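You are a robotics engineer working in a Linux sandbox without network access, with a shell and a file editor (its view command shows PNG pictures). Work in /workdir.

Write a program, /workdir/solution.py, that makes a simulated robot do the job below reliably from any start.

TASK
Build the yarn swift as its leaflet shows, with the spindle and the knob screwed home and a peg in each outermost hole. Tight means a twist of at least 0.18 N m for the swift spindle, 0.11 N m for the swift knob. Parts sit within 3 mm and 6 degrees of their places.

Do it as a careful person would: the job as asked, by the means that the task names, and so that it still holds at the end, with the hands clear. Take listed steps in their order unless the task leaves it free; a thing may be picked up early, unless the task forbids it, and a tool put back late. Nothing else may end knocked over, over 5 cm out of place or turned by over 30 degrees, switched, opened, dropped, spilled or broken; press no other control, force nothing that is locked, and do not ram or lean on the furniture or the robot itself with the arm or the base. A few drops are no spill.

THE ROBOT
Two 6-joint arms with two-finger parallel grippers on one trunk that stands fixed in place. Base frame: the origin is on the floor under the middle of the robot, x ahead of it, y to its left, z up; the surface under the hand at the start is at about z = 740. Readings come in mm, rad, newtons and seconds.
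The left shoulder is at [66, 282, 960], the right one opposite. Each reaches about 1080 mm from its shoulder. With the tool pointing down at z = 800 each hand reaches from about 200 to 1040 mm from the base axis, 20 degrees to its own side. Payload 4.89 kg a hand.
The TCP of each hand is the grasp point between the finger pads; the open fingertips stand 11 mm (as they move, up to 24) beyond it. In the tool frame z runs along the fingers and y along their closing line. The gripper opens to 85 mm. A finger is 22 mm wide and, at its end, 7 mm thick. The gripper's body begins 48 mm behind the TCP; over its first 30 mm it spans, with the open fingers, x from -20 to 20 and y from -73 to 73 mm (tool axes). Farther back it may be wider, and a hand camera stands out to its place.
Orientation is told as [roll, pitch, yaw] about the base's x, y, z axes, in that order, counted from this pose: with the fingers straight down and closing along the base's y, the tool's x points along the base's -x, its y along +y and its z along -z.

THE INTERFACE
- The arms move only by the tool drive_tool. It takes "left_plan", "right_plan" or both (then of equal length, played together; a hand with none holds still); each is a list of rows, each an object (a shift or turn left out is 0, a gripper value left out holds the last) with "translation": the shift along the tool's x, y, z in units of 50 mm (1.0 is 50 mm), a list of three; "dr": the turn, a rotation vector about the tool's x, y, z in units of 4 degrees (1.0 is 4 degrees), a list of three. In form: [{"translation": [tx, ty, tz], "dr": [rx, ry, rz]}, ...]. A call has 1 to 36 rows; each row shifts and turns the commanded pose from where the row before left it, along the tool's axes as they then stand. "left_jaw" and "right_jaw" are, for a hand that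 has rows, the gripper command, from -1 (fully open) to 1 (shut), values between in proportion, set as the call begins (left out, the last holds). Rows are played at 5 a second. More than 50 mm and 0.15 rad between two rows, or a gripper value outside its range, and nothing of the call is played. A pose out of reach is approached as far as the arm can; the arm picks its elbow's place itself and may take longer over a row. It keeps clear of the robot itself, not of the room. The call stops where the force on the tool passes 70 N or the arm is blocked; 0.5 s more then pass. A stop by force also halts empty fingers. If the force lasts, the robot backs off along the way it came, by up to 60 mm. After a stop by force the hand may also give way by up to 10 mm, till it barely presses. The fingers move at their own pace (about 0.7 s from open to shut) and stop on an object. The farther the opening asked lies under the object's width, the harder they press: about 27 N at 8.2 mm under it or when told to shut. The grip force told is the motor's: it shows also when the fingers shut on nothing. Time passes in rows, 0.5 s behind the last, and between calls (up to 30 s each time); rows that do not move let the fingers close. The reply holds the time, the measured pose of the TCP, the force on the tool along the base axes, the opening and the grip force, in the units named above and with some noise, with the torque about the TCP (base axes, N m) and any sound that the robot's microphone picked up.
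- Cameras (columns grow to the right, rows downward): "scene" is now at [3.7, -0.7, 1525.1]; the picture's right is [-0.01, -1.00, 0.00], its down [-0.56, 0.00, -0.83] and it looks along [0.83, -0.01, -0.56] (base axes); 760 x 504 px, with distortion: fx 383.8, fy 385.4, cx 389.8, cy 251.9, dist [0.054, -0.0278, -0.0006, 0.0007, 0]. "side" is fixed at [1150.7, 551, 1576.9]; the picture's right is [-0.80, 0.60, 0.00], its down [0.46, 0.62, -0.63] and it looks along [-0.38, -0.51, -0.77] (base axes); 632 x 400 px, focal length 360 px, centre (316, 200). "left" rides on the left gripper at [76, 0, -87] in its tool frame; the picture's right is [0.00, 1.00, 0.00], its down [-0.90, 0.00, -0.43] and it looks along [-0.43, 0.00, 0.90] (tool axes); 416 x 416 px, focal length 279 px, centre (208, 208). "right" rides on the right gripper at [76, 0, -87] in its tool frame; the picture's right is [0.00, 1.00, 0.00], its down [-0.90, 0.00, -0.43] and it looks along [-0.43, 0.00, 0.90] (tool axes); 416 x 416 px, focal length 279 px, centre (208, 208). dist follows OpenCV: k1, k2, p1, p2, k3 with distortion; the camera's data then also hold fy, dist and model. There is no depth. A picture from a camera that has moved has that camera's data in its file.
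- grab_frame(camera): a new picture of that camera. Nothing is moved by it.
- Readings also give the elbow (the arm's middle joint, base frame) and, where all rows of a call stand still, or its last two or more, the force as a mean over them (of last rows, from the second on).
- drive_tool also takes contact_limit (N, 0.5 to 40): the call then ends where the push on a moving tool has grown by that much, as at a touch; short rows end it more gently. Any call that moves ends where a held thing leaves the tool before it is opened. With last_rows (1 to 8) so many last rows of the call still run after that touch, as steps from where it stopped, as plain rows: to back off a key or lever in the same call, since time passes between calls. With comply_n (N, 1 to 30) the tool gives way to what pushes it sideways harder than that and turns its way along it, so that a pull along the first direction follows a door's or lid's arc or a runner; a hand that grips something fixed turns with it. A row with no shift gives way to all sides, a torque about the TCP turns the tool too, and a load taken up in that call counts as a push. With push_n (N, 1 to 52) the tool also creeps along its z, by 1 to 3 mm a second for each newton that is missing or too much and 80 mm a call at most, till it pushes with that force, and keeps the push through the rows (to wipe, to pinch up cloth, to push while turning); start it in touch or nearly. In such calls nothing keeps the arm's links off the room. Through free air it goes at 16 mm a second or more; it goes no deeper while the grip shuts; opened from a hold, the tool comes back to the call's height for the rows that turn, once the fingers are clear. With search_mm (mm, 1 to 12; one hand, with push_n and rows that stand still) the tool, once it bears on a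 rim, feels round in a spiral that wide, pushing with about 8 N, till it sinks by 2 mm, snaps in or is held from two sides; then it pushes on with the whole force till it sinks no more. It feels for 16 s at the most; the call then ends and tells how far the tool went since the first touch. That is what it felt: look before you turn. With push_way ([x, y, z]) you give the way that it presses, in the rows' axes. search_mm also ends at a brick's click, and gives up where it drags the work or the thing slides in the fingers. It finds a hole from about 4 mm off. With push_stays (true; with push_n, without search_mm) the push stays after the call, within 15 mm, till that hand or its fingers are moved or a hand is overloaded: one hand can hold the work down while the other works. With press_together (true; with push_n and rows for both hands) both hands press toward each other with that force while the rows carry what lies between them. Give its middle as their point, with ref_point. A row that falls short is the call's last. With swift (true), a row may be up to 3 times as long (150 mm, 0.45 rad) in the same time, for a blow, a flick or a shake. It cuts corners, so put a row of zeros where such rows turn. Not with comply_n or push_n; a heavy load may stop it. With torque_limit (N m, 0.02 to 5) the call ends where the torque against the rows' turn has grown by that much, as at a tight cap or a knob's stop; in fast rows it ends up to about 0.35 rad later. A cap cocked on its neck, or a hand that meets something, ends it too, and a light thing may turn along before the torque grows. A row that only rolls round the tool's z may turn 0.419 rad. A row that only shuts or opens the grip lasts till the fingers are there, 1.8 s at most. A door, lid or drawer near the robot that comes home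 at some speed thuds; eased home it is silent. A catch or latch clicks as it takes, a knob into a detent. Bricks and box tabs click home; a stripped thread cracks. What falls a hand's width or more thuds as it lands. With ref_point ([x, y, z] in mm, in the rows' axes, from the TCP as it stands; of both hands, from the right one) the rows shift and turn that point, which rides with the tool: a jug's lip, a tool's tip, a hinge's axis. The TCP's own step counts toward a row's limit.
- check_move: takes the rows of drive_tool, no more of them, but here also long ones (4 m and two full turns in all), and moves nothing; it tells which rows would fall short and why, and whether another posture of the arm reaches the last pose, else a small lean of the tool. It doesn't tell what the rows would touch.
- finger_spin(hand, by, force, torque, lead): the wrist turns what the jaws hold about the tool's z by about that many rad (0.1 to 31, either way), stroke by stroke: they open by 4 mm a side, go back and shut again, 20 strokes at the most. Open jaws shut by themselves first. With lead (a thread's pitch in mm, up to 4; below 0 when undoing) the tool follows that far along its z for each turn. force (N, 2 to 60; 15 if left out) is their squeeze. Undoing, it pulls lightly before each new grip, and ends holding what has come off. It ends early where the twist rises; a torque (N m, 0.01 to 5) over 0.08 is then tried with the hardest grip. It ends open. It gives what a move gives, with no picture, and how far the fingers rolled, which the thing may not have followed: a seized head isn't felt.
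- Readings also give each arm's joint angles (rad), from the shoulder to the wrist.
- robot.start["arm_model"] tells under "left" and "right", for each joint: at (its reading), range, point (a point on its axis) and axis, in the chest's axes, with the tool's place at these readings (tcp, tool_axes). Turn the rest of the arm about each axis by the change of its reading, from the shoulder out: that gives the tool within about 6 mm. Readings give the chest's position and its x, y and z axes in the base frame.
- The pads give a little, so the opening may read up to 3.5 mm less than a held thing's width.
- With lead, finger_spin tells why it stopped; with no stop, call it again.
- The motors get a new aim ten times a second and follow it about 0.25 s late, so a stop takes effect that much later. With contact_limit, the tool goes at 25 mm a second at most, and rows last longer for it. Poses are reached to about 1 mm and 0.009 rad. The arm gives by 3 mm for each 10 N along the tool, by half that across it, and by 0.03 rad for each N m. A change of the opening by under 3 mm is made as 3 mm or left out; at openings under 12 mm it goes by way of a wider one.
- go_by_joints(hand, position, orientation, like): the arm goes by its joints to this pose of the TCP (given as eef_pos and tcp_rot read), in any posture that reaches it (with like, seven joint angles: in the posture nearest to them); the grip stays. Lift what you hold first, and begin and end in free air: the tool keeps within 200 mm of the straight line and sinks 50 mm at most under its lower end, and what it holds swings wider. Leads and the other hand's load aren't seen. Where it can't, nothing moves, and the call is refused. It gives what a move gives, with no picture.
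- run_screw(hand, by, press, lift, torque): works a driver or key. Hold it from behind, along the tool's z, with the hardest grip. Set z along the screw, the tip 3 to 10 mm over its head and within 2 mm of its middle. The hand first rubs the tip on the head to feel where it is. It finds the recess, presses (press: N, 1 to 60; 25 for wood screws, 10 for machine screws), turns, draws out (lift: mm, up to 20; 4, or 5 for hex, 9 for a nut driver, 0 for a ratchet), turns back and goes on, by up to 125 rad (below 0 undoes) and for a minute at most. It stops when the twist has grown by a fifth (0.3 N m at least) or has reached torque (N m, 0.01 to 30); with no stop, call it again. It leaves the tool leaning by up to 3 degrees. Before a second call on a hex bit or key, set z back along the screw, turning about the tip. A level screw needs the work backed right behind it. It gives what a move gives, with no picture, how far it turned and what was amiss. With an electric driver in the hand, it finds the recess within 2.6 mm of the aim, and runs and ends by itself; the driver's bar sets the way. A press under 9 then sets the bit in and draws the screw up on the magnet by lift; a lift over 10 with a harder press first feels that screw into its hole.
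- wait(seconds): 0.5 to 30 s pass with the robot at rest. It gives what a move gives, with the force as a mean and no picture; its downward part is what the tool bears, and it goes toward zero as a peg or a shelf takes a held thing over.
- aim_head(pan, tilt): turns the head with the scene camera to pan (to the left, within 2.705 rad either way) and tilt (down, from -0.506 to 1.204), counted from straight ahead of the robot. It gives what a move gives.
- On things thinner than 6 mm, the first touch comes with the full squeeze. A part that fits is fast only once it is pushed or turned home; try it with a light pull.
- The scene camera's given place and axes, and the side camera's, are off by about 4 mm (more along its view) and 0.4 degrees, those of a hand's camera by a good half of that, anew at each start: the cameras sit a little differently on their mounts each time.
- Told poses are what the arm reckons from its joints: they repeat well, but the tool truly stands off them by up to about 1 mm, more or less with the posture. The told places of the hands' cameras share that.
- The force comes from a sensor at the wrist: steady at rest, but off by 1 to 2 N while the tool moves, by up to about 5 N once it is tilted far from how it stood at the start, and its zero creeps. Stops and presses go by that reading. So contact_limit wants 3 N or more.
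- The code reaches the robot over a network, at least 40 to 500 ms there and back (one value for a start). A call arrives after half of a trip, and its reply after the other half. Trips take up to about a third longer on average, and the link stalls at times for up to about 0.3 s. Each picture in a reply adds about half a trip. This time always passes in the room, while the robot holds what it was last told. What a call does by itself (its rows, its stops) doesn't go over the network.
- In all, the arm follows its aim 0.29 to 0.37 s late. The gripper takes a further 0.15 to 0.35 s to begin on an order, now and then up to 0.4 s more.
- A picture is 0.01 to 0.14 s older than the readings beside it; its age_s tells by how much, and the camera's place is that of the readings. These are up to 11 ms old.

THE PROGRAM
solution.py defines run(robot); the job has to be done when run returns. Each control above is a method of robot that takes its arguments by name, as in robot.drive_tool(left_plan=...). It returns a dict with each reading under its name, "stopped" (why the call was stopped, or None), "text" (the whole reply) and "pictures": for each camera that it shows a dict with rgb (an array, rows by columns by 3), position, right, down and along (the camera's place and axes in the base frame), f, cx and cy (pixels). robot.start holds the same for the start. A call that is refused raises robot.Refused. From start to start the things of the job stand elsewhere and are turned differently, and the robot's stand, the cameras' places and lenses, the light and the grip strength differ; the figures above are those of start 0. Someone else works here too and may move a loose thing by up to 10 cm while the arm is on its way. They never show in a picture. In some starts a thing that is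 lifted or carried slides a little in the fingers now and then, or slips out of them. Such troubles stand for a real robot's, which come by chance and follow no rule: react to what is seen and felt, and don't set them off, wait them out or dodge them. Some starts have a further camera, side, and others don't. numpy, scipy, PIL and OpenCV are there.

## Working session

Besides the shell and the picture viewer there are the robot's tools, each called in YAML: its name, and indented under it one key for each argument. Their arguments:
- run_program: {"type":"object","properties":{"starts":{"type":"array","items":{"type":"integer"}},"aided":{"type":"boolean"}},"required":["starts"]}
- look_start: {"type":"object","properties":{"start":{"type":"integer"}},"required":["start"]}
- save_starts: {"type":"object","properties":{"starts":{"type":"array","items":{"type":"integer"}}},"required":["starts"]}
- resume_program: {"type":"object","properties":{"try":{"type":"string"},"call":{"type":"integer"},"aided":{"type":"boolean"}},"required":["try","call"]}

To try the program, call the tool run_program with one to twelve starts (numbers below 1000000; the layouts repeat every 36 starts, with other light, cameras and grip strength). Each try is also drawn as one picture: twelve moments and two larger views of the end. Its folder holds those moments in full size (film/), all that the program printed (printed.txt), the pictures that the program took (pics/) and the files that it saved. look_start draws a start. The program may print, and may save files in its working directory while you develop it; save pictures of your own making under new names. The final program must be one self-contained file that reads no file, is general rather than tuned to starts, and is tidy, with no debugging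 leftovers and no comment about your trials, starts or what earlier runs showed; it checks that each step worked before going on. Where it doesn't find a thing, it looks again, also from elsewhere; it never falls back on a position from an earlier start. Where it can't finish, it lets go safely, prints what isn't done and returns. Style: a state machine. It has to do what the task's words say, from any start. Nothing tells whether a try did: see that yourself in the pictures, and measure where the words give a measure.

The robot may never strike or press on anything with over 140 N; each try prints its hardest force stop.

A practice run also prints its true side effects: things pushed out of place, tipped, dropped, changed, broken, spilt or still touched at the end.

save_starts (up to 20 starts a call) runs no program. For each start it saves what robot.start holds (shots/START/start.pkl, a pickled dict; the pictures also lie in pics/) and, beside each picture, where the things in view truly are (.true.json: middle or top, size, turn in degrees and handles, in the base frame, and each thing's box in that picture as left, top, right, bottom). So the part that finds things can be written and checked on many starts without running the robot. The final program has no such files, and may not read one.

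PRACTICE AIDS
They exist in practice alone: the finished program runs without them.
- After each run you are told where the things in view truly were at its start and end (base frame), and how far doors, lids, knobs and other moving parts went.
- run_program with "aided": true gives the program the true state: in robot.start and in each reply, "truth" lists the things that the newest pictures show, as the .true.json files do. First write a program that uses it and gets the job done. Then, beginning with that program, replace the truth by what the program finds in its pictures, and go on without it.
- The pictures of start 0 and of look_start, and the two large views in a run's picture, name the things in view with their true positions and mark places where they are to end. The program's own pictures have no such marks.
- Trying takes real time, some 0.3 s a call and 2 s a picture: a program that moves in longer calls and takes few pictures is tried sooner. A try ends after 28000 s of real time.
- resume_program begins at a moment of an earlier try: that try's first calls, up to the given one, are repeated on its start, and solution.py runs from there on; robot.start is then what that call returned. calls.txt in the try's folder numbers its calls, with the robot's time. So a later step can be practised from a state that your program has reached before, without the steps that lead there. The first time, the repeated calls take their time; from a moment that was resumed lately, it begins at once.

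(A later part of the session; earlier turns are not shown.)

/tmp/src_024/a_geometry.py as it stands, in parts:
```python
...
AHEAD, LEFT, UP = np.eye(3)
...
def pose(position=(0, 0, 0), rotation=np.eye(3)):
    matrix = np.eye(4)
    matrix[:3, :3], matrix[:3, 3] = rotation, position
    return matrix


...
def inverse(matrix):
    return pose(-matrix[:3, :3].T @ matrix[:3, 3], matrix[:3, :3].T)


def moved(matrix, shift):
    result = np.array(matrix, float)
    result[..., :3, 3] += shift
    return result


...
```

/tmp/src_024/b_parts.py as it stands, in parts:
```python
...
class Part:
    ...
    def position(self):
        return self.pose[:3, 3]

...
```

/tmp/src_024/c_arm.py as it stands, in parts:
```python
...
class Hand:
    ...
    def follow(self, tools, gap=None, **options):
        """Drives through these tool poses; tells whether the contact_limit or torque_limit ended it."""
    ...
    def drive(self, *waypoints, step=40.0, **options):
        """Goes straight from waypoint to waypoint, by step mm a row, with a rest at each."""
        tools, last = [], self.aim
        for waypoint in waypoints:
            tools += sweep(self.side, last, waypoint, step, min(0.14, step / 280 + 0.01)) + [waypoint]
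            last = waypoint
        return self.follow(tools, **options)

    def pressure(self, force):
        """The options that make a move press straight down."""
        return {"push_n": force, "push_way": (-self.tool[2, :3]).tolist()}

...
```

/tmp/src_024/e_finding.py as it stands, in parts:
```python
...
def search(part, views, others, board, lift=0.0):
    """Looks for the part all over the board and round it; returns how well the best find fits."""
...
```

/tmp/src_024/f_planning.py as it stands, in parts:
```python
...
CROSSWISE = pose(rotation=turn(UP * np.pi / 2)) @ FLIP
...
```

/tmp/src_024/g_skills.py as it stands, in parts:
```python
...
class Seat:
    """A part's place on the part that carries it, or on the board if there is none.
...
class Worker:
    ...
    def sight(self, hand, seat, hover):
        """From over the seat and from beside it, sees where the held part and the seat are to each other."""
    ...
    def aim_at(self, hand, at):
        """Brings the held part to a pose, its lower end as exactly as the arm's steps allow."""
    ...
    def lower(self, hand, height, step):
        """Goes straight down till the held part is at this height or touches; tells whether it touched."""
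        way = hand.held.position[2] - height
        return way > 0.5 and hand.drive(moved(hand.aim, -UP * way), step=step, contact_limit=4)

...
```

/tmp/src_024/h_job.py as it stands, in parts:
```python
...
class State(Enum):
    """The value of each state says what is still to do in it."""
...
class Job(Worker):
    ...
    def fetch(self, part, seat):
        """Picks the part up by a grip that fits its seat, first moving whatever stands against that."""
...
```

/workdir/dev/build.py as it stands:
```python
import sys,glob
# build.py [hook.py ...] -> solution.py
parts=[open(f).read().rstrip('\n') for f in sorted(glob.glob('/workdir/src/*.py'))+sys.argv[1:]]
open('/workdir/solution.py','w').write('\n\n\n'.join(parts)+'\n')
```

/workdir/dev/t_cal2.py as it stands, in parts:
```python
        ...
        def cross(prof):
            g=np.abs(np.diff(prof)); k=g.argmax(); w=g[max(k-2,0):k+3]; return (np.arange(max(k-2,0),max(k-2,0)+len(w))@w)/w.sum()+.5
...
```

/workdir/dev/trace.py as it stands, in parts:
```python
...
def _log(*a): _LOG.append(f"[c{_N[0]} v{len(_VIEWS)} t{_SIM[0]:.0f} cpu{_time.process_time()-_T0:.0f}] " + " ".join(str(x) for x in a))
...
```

```bash
cd /workdir; python - <<'E'
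import glob,re
for f in sorted(glob.glob('runs/02[124]_*/trace.txt')):
    st=None;out=[]
    for l in open(f):
        if '== ' in l: st=l.split('== ')[1].strip()
        if st=='CROSS_FOOT':
            m=re.search(r'pick cross foot (\w+) lean(\S+) .*grip \[\s*(\S+)',l)
            if m: out.append(f'{m[1][0]}{m[2]}@{m[3]}')
            m=re.search(r'came down (\w+) (\S+)',l)
            if m: out.append(m[2])
            m=re.search(r'height_in_seat cross foot (\S+)',l)
            if m: out.append('->'+m[1])
    print(f.split('/')[1],' '.join(out))
E
```

```text
021_start0 r0@-35. 1.5 ->0.1
021_start1 r0@-35. 2.2 ->-0.3
021_start10 r0@-35. 2.1 ->-0.1
021_start12 r0@-35. 7.6 16.6 8.5 15.4 7.9 6.8 8.1 17.9 16.9 16.7 17.9 8.7 8.8 8.4 8.6 15.3 13.8 19.8 r0@-35. 7.8 16.1 15.9 16.0 15.3 15.7 8.8 17.4 17.0 16.1 16.0 9.0 8.0 7.2 8.0 8.8 16.7 17.8 r0@-60. 7.7 1.5 ->0.0
021_start13 l0@-35. 1.9 ->0.3
021_start16 l0@-35. 7.9 17.3 8.4 7.6 8.6 16.6 16.2 17.5 17.1 8.6 8.9 7.5 8.3 8.8 17.7 16.4 9.1 16.2 l0@-35. 1.9 ->0.0
021_start19 r0@-35. 2.0 ->-0.7
021_start2 r8@-35.1 16.4 16.6 15.5 15.9 1.1 ->-0.3
021_start27 r0@-35. 1.3 ->0.3
021_start29 l0@-35. 6.6 7.3 8.4 8.5 8.3 7.6 7.9 16.4 17.6 16.7 8.4 15.2 7.6 8.4 8.2 16.7 16.9 16.0 l0@-35. 7.8 15.7 15.9 8.5 15.0 7.7 15.1 16.3 15.9 17.1 8.6 7.9 16.9 8.4 7.7 16.6 17.7 16.7 l0@35. 1.8 ->-0.4
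021_start3 r0@35. 7.5 6.9 15.7 16.3 16.7 8.8 16.3 8.4 7.7 7.8 2.0 ->0.4
021_start5 r0@-35. 2.0 ->-0.2
022_start1 r0@-35. 8.4 ->None l0@35. 1.8 ->0.5
022_start10 r0@-35. 7.9 ->0.3
022_start12 r0@-35. 2.1 ->-0.7
022_start15 r0@-35. 8.0 ->-0.7
022_start16 l0@-35. 1.8 ->-0.1
022_start17 r0@-35. 7.4 ->-0.1
022_start19 r0@-35. 2.3 ->0.0
022_start2 r8@-35.1
022_start21 l0@-35. 7.2 ->-0.3
022_start23 r0@-35. 7.8 ->-0.1
022_start27 r0@-35. 7.3 ->0.0
022_start29 l0@-35. 7.6 ->None ->None l0@35. 1.6 ->-0.3
024_start0 r0@-35. 1.9 ->-0.3
024_start11 r0@-35. 1.8 ->-0.5
024_start13 l0@-35. 2.1 ->0.3
024_start14 l0@-35. 7.2 ->0.3
024_start2 r8@-35.1 2.2 ->-0.2
024_start29 l0@-35. 1.6 ->-0.8
024_start3 r0@35. 1.7 ->-0.2
024_start5 r0@-35. 7.5 ->-0.1
024_start6 r8@-35.1 8.5 ->-0.2
024_start7 l0@-35. 1.6 ->0.1
024_start8 r0@-35. 7.1 ->-0.1
024_start9 r0@-35. 8.6 ->None ->None l0@-35. 8.2 ->3.7 ->None l0@35. 2.8 ->-0.4
```

```bash
cd /workdir; cat dev/resume.py; cat dev/x_shove.py; cat dev/tr.py; grep -n "force\|torque" runs/024_start9/calls.txt | head -3; sed -n 80,86p runs/024_start9/calls.txt | cut -c1-300
```

```text
import sys,pickle,os
# resume.py RUN STATE [n] -> solution.py that continues from that state; prints the call number
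sn=[s for s in pickle.load(open(sys.argv[1]+'/trace.pkl','rb'))['snaps'] if s['state']==sys.argv[2]][int(sys.argv[3]) if len(sys.argv)>3 else 0]
open('/tmp/res_hook.py','w').write('RESUME = %r\n'%pickle.dumps(sn))
os.system('python /workdir/dev/build.py /workdir/dev/trace.py /tmp/res_hook.py '+' '.join(sys.argv[4:])); print('call',sn['call'])
# ---- experiment: shoves
def _do(s):
    sc = s.scene; s.scene.choose_site()
    def shove(part, shift):
        s.locate(part); p0 = part.position.copy()
        sc.ways_out = lambda p: [np.array(shift, float)]
        plan = s.planner.shove(part); _log('PLAN', part.name, plan and (plan[0].name, _p(plan[1]), plan[2]))
        s.shove(part); s.locate(part); _log('SHOVED', part.name, shift, 'went', part.position - p0)
    for part, shift in ((sc.cross_foot, (-20, 35, 0)), (max(sc.washers, key=lambda w: w.position[0]), (-30, 0, 0)), (sc.spindle, None), (sc.knob, (20, 0, 0)), (max(sc.arms, key=lambda w: w.axis[2]), (-10, 10, 0))):
        try:
            if shift is None:
                a = np.cross(part.axis, UP); shove(part, a * np.sign(a[1]) * 30); shove(part, part.axis * 25)
            else: shove(part, shift)
        except Setback as e: _log('ERR', e); s.make_safe()
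    peg = sc.pegs[0]; s.locate(peg); s.put_aside(peg); s.locate(peg)
    a = np.cross(peg.axis, UP); shove(peg, a * np.sign(a[1]) * 35); shove(peg, peg.axis * 25)
    return State.DONE
Job.do_choose_site = _do
import pickle,glob,json,sys,numpy as np,cv2
sys.path.insert(0,'/workdir/dev'); import data
class H:
    pass
class Run:
    def __init__(s,S,name):
        s.S=S; s.dir=glob.glob('/workdir/runs/'+name)[0]; d=pickle.load(open(s.dir+'/trace.pkl','rb')); s.v=d['views']; s.snaps=d['snaps']
        s.files=[f for f in sorted(glob.glob(s.dir+'/pics/*.png'),key=lambda f:int(f.split('/')[-1].split('_')[0])) if not f.split('/')[-1].startswith('000') and 'scene' not in f]
        s.files=s.files[len(s.files)-len(s.v):]
        s.cams={c:S.Camera() for c in('left','right')}
    def scene(s,i):
        sc=s.S.Scene()
        for p,at in zip(sc.parts+[sc.holder,sc.board],s.v[i]['poses']): p.pose=at
        sc.leaflet.pose=sc.board.pose; sc.built=[sc.parts[k] for k in s.v[i]['built']]; return sc
    def view(s,i,sc=None):
        v=s.v[i]; sc=sc or s.scene(i); f=s.files[i]; pic=json.load(open(f[:-3]+'json')); pic['rgb']=cv2.imread(f)[...,::-1]
        if 'pic' in v: pic.update({k:x for k,x in v['pic'].items() if k!='rgb'})
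        cam=s.cams[v['cam']]; cam.correction=v['corr']
        if 'green' in v: cam.green,cam.brightness=v['green']
        h=H(); h.tool,h.gap=v['tool'],v['gap']; h.held=sc.parts[v['held']] if v['held'] is not None else None
        return s.S.View(pic,cam,sc.board,h)
def wire(S,view,parts,sc=4,about=None,size=110,color=(0,255,255)):
    im=cv2.resize(view.rgb.clip(0,255).astype(np.uint8),None,fx=sc,fy=sc,interpolation=cv2.INTER_CUBIC)
    for p in parts:
        for e in S.outline(view,p):
            for a in view.project(e.points)[0] if len(e.points) else []:
                cv2.circle(im,tuple(int(round(((c+.5)*sc-.5)*8)) for c in a),8,color,-1,cv2.LINE_AA,3)
    if about is not None:
        c=((view.project(np.array(about,float))[0]+.5)*sc).astype(int); h=size*sc//2
        im=np.pad(im,((h,h),(h,h),(0,0))); c=np.clip(c,0,416*sc); im=im[c[1]:c[1]+2*h,c[0]:c[0]+2*h]
    return im
def worker(S,run,snap):
    """a Job object in the state of a snapshot, without a robot"""
    class R: pass
    r=R(); r.start={}
    for h,(t,a,g) in zip(('left','right'),snap['tools']):
        r.start[h+'_eef_pos']=t[:3,3]; r.start[h+'_finger_gap']=g; r.start[h+'_tcp_rot']=S.Rotation.from_matrix(t[:3,:3]@S.TOOL_DOWN).as_euler('xyz')
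    j=S.Job(r); sc=j.scene; al=sc.parts+[sc.holder,sc.board,sc.leaflet]
    for p,at in zip(al,snap['poses']): p.pose=at
    sc.built=[al[i] for i in snap['built']]; sc.site=snap['site']; j.state=S.State[snap['state']]
    for i,(c,o,e,d,st) in snap['seats'].items(): j.seats[al[i]]=S.Seat(None if c is None else al[c],o,e,d)
    return j
80 154.0 s drive_tool
81 155.2 s drive_tool
82 156.4 s drive_tool
83 159.4 s drive_tool
84 161.0 s drive_tool
85 162.4 s drive_tool
86 163.8 s drive_tool
```

```bash
cd /workdir; cat > dev/x_lap.py <<'E'
# ---- experiment: half lap, torque at the block and wiggle
def _do(s):
    sc = s.scene; part = sc.cross_foot; seat = Seat(sc.foot, CROSSWISE, entry=18, drop=3)
    move = s.fetch(part, seat); hand = move.hand
    twist = pose(rotation=seat.pose[:3, :3].T @ move.goal[:3, :3])
    def feel():
        r = s.robot.wait(seconds=0.5); return np.array(r[hand.name + '_wrist_force']), np.array(r[hand.name + '_wrist_torque'])
    for k, off in enumerate([(0, 0), (1, 0), (-1, 0), (0, 1), (0, -1), (1.7, 0), (0, 1.7), (-1.7, 0), (0, -1.7), (1.2, 1.2), (-1.2, 1.2), (0,0)]):
        hover = moved(seat.pose @ twist, UP * 40) @ inverse(hand.grip)
        at = s.sight(hand, seat, hover) @ twist; R = sc.foot.pose[:3, :3]; f0 = sc.foot.position.copy()
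        s.aim_at(hand, moved(at, UP * 14 + R @ [*off, 0]))
        F0, T0 = feel(); s.lower(hand, at[2, 3] + 2, 1.0); F1, T1 = feel()
        F, T = F1 - F0, T1 - T0; h = part.position[2] - at[2, 3]
        arm = np.cross(F, T) / (F @ F) * 1000; arm = arm + F / F[2] * (at[2, 3] + 9 - hand.tool[2, 3] - arm[2]) + hand.tool[:3, 3] - at[:3, 3]
        _log('TRY', off, 'height %.1f' % h, 'F', R.T @ F, 'T', R.T @ T * 1000, 'contact', R.T @ arm)
        if h > 5:
            hand.follow([moved(hand.aim, R @ [x, y, 0]) for x, y in ((0,0), (1, 0), (1, 1), (0, 1), (-1, 1), (-1, 0), (-1, -1), (0, -1), (1, -1), (1, 0), (0, 0), (0, 0))], **hand.pressure(3))
            _log('WIGGLED height %.1f' % (part.position[2] - at[2, 3]))
        hand.drive(moved(hand.aim, UP * (at[2, 3] + 26 - part.position[2])), step=8)
    return State.DONE
Job.do_cross_foot = _do
E
python dev/resume.py runs/024_start9 CROSS_FOOT 0 dev/x_lap.py
```

```text
call 63
```

resume_program:
  try: "runs/024_start9"
  call: 63
  aided: true

```text
start 9: the program ran to its end; ended at 335 s after 139 calls; force stops 0; side effects: swift cross is still touched; picture: runs/025_start9/film.png
truly, at the start (base frame, mm): swift foot middle [796.0, 201.0, 758.0], turned -18.0 degrees; cross foot middle [797.0, -104.0, 758.0], turned 0.0 degrees; nylon washer middle [622.0, 354.0, 753.0], turned 95.0 degrees; nylon washer middle [947.0, 85.0, 753.0], turned -75.0 degrees; swift arm middle [795.0, 406.0, 757.0], turned 0.0 degrees; swift arm middle [795.0, 481.0, 757.0], turned 0.0 degrees; yarn peg middle [747.0, -185.0, 806.0], turned -90.0 degrees; yarn peg middle [797.0, -184.0, 806.0], turned -90.0 degrees; yarn peg middle [847.0, -184.0, 806.0], turned -90.0 degrees; yarn peg middle [897.0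, -184.0, 806.0], turned -90.0 degrees; swift spindle middle [728.0, -271.0, 755.0], turned -77.0 degrees; swift knob middle [685.0, 35.0, 760.0], turned 58.0 degrees; yarn swift project board middle [796.0, 151.0, 744.0], turned -90.0 degrees; peg holder middle [797.0, -184.0, 760.0], turned -90.0 degrees
truly, at the end (base frame, mm): swift foot middle [742.0, 140.0, 758.0], turned 14.0 degrees; cross foot middle [742.0, 140.0, 783.0], turned 104.0 degrees; nylon washer middle [622.0, 354.0, 753.0], turned 95.0 degrees; nylon washer middle [947.0, 85.0, 753.0], turned -75.0 degrees; swift arm middle [795.0, 406.0, 757.0], turned 0.0 degrees; swift arm middle [795.0, 481.0, 757.0], turned 0.0 degrees; yarn peg middle [747.0, -185.0, 806.0], turned -90.0 degrees; yarn peg middle [797.0, -184.0, 806.0], turned -90.0 degrees; yarn peg middle [847.0, -184.0, 806.0], turned -90.0 degrees; yarn peg middle [897.0, -184.0, 806.0], turned -90.0 degrees; swift spindle middle [728.0, -271.0, 755.0], turned -77.0 degrees; swift knob middle [685.0, 35.0, 760.0], turned 58.0 degrees; yarn swift project board middle [796.0, 151.0, 744.0], turned -90.0 degrees; peg holder middle [797.0, -184.0, 760.0], turned -90.0 degrees; yarn swift leaflet middle [1114.0, 95.0, 873.0], turned -86.0 degrees
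The yarn swift is built.
```

```bash
cd /workdir; grep "TRY\|WIGG\|swift \|grip ch" runs/025_start9/trace.txt | sed 's/^\[[^]]*\]//; s/  */ /g' | cut -c1-150
```

```text
 grip change [ 0.6 -0.2 -0.2] [-0. 0.1 0.1] score 0.96 | truth-est [-0.8 1. 0.3] tilt180 yaw105.0
 swift 0.73 [746.4 140.5 757.9] tilt0.0 yaw-165.2 | truth-est [-0.4 0.5 0.1] tilt0 yaw15.0
 TRY (0, 0) height 7.2 F [0.2 1. 1. ] T [-34.1 -11.7 -0. ] contact [ 0.5 -15.1 9. ]
 WIGGLED height 0.0
 grip change [-0.6 0.2 -0. ] [ 0. -0.1 -0.1] score 0.97 | truth-est [0.1 0.6 0.1] tilt180 yaw105.0
 swift 0.75 [746.2 141.3 758.1] tilt0.0 yaw-165.2 | truth-est [-0.2 0.7 -0.1] tilt0 yaw15.0
 TRY (1, 0) height 8.1 F [ 0.4 -1.3 0.9] T [ 8.2 70.2 -30. ] contact [-20.5 87.7 9. ]
 WIGGLED height 1.6
 grip change [ 0.6 -0. 0.2] [-0. -0.2 0. ] score 0.95 | truth-est [-1. 0.3 -0. ] tilt180 yaw105.0
 swift 0.73 [744.3 141.4 757.9] tilt0.0 yaw-165.2 | truth-est [-0.3 0.6 0.1] tilt0 yaw15.0
 TRY (-1, 0) height 8.1 F [1.3 0.6 0.4] T [-93.1 117.6 -0. ] contact [-388.4 -149.2 9. ]
 WIGGLED height 1.2
 grip change [-0.6 -0. -0.2] [-0. 0. -0.] score 0.96 | truth-est [-0.6 0.9 0.3] tilt180 yaw105.0
 swift 0.77 [745.2 141.8 758.2] tilt0.0 yaw-165.2 | truth-est [-0.2 0.2 -0.2] tilt0 yaw15.0
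 TRY (0, 1) height 6.3 F [0.3 0.5 0.3] T [-76.8 61.6 -0. ] contact [-202.3 -263. 9. ]
 WIGGLED height -0.2
 grip change [ 0.3 -0.2 0.1] [-0. 0.1 0.2] score 0.96 | truth-est [-0.6 0. 0.1] tilt180 yaw105.0
 swift 0.77 [745.7 140.5 758.1] tilt0.0 yaw-165.3 | truth-est [-0.7 0.5 -0.1] tilt0 yaw15.0
 TRY (0, -1) height 7.7 F [0.2 1.7 0.1] T [-57.6 56.4 50. ] contact [-105.3 -915.4 9. ]
 WIGGLED height -0.2
 grip change [-0.2 0. -0.1] [ 0. 0. -0.1] score 0.96 | truth-est [-0.9 0.8 -0.3] tilt180 yaw105.0
 swift 0.76 [745.2 141.9 758.1] tilt0.0 yaw-165.3 | truth-est [-0.2 0.1 -0.1] tilt0 yaw15.0
 TRY (1.7, 0) height 8.7 F [-0.3 0.6 1.1] T [-121.6 -30.1 30. ] contact [ 48.9 -78.6 9. ]
 WIGGLED height 8.4
 grip change [-0. 0.4 -0. ] [0. 0. 0.] score 0.96 | truth-est [0. 0.5 0.3] tilt180 yaw105.0
 swift 0.79 [744.8 141.9 758.2] tilt0.0 yaw-165.4 | truth-est [-0.8 0.1 -0.2] tilt0 yaw15.0
 TRY (0, 1.7) height 8.4 F [ 1.3 -0.7 1.4] T [ 23.4 169.6 10. ] contact [-127.4 80.9 9. ]
 WIGGLED height 7.5
 grip change [-0. -0.2 -0.1] [-0. -0.8 0. ] score 0.96 | truth-est [-0.5 0.8 0.1] tilt179 yaw105.0
 swift 0.76 [744.8 142. 758.1] tilt0.0 yaw-165.4 | truth-est [-0.8 1. -0.1] tilt0 yaw15.0
 TRY (-1.7, 0) height 8.1 F [0.5 0.2 1.4] T [-8.9 85. -0. ] contact [-68. 24.2 9. ]
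 WIGGLED height 7.4
 grip change [ 0.1 -0. 0.4] [-0. 2.2 -0. ] score 0.85 | truth-est [-0.5 0.8 -2.2] tilt177 yaw105.0
 swift 0.78 [744.8 142.1 758.1] tilt0.0 yaw-165.4 | truth-est [-0.8 0.9 -0.1] tilt0 yaw15.0
 TRY (0, -1.7) height 10.8 F [0.5 0.7 0.9] T [-169.6 23.5 -10. ] contact [ -74.2 -144. 9. ]
 WIGGLED height 10.8
 grip change [-0.1 -0.2 0. ] [-0. 0.3 0.1] score 0.85 | truth-est [-0.4 0. -2.6] tilt179 yaw105.0
 swift 0.76 [743.7 141.8 758.1] tilt0.0 yaw-165.8 | truth-est [-0.7 0.2 -0.1] tilt0 yaw14.0
 TRY (1.2, 1.2) height 9.1 F [-0.8 0.3 0.4] T [ -87.6 -101.6 0. ] contact [ 322.1 -112.3 9. ]
 WIGGLED height 1.7
 grip change [0.1 0.1 0.1] [ 0. -0.6 0. ] score 0.91 | truth-est [-1.1 0.7 -1.4] tilt180 yaw104.0
 swift 0.74 [742.3 140.6 758.2] tilt0.0 yaw-165.7 | truth-est [-0.3 0.4 -0.2] tilt0 yaw15.0
 TRY (-1.2, 1.2) height 10.2 F [0.2 1.9 0.3] T [-24.1 26.8 -10. ] contact [ -28.3 -176. 9. ]
 WIGGLED height 9.6
 grip change [-0.4 0. 0. ] [ 0. -0.3 0.1] score 0.91 | truth-est [-1. 0.2 -1.3] tilt180 yaw105.0
 swift 0.77 [742.4 139.6 758.2] tilt0.0 yaw-166.2 | truth-est [-0.4 0.4 -0.2] tilt0 yaw14.0
 TRY (0, 0) height 2.4 F [-0.8 0.7 -0.6] T [-142.8 -78.2 -10. ] contact [-193.9 235.7 9. ]
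```

```bash
cd /workdir; python - <<'E'
import glob,re,collections
R=collections.defaultdict(list)
for f in sorted(glob.glob('runs/02[24]_*/trace.txt')):
    st=None;feel=''
    for l in open(f):
        if '== ' in l: st=l.split('== ')[1].strip()
        if 'FEEL' in l: feel='f'
        m=re.search(r'came down (\w+) (\S+)',l)
        if m: R[st].append(feel+m[2]+('' if m[1]=='True' else '!')); feel=''
for k,v in R.items(): print(k,' '.join(v))
E
```

```text
CROSS_FOOT 8.4 1.8 7.9 2.1 8.0 1.8 7.4 2.3 7.2 7.8 7.3 7.6 1.6 1.9 1.8 2.1 7.2 2.2 1.6 1.7 7.5 8.5 1.6 7.1 8.6 8.2 2.8
SPINDLE -0.0 -1.3 -1.7 -1.2 -1.0 -1.3 f-0.9 f1.5 -1.4 -1.2 -0.8 -0.7 -1.2 -1.5 f-0.9 -1.1 -1.0 -1.5 -1.1 -1.6 -0.9 -0.9 -1.3
LOWER_WASHER -0.0 -0.0 -0.1 -1.2 -0.3 -0.4 -0.0 -0.1 -2.6 0.0 -0.5 f35.4! f34.6! f34.8! -0.3 -0.2 -0.1 -0.2 0.0 -0.1 0.2 -1.5 0.1 -0.2 -0.1 0.1
LOWER_ARM -0.2 0.1 0.1 0.0 0.2 -0.3 0.1 -0.1 -0.7 0.0 0.0 -0.1 0.1 -0.0 -0.1 0.1 -0.2 0.0 -0.1 -0.5 0.2 0.1 -0.0
UPPER_ARM 2.1 2.0 1.7 1.5 1.9 1.8 2.1 1.7 2.1 1.6 2.3 1.6 2.8 2.0 1.7 1.6 f-1.3 1.6 1.6 2.8 2.1 1.8 2.3
UPPER_WASHER -0.2 -0.3 -1.9 0.0 -0.3 -0.3 -0.2 -0.2 -0.4 -0.2 -0.2 -0.4 0.2 0.3 -0.1 0.4 -0.1 -0.4 -0.4 -0.2 -0.1 -0.0
KNOB 0.5 0.2 0.5 -1.8 0.4 1.6 0.0 0.5 0.6 0.5 0.6 0.3 0.8 0.5 1.5 0.2 0.7 0.8 0.5 0.6 0.7 0.3
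PEGS 3.3! -3.9 4.3! 5.2! -3.4 -4.5 -3.6 -4.4 -4.2 -3.6 -4.0 -5.0 -4.1 -4.5 -4.4 -4.7 -4.4 -2.7 -4.3 2.2 7.9! 7.3! 7.0! 6.6! -2.5 -3.8 -4.0 6.5! 6.8! -3.5 -4.0 -3.7 -3.7 -3.9 -4.5 -3.8 -4.4 4.5! 6.3! 5.8! 4.7! 6.4! 6.2! 6.3! 5.5! 5.7! 5.9! 5.9! 5.9! 5.9! 5.8! 6.0! 5.9! 5.7! 3.5! -3.4 -3.5 4.3! 3.8! 5.2! 5.4! -3.5 -3.4 -3.2 -4.5 5.2! -4.4 -3.9 -4.1 -4.2 4.8! 5.3! 5.8! -4.1 -4.1 -5.0 -4.5 -3.8 -3.9 -3.5 -3.7 -2.6 -4.3 -3.4 -3.4 -2.0 -4.3 -4.5 -2.9 -3.7 -4.1 -3.6 -3.4 -3.6 -3.9 -3.5 -3.8 -3.9 -3.6 -4.4 -3.7 -3.4 -4.6 -3.6 -3.8 -4.2 -4.4 -4.2 -3.3 -4.0 8.0! 9.3! 9.2! 9.2! -2.6 -3.7 -4.1 -3.6 -3.2 -5.5 -3.5 -3.3 -4.4 -3.1 -4.1 -4.1 -4.5
```

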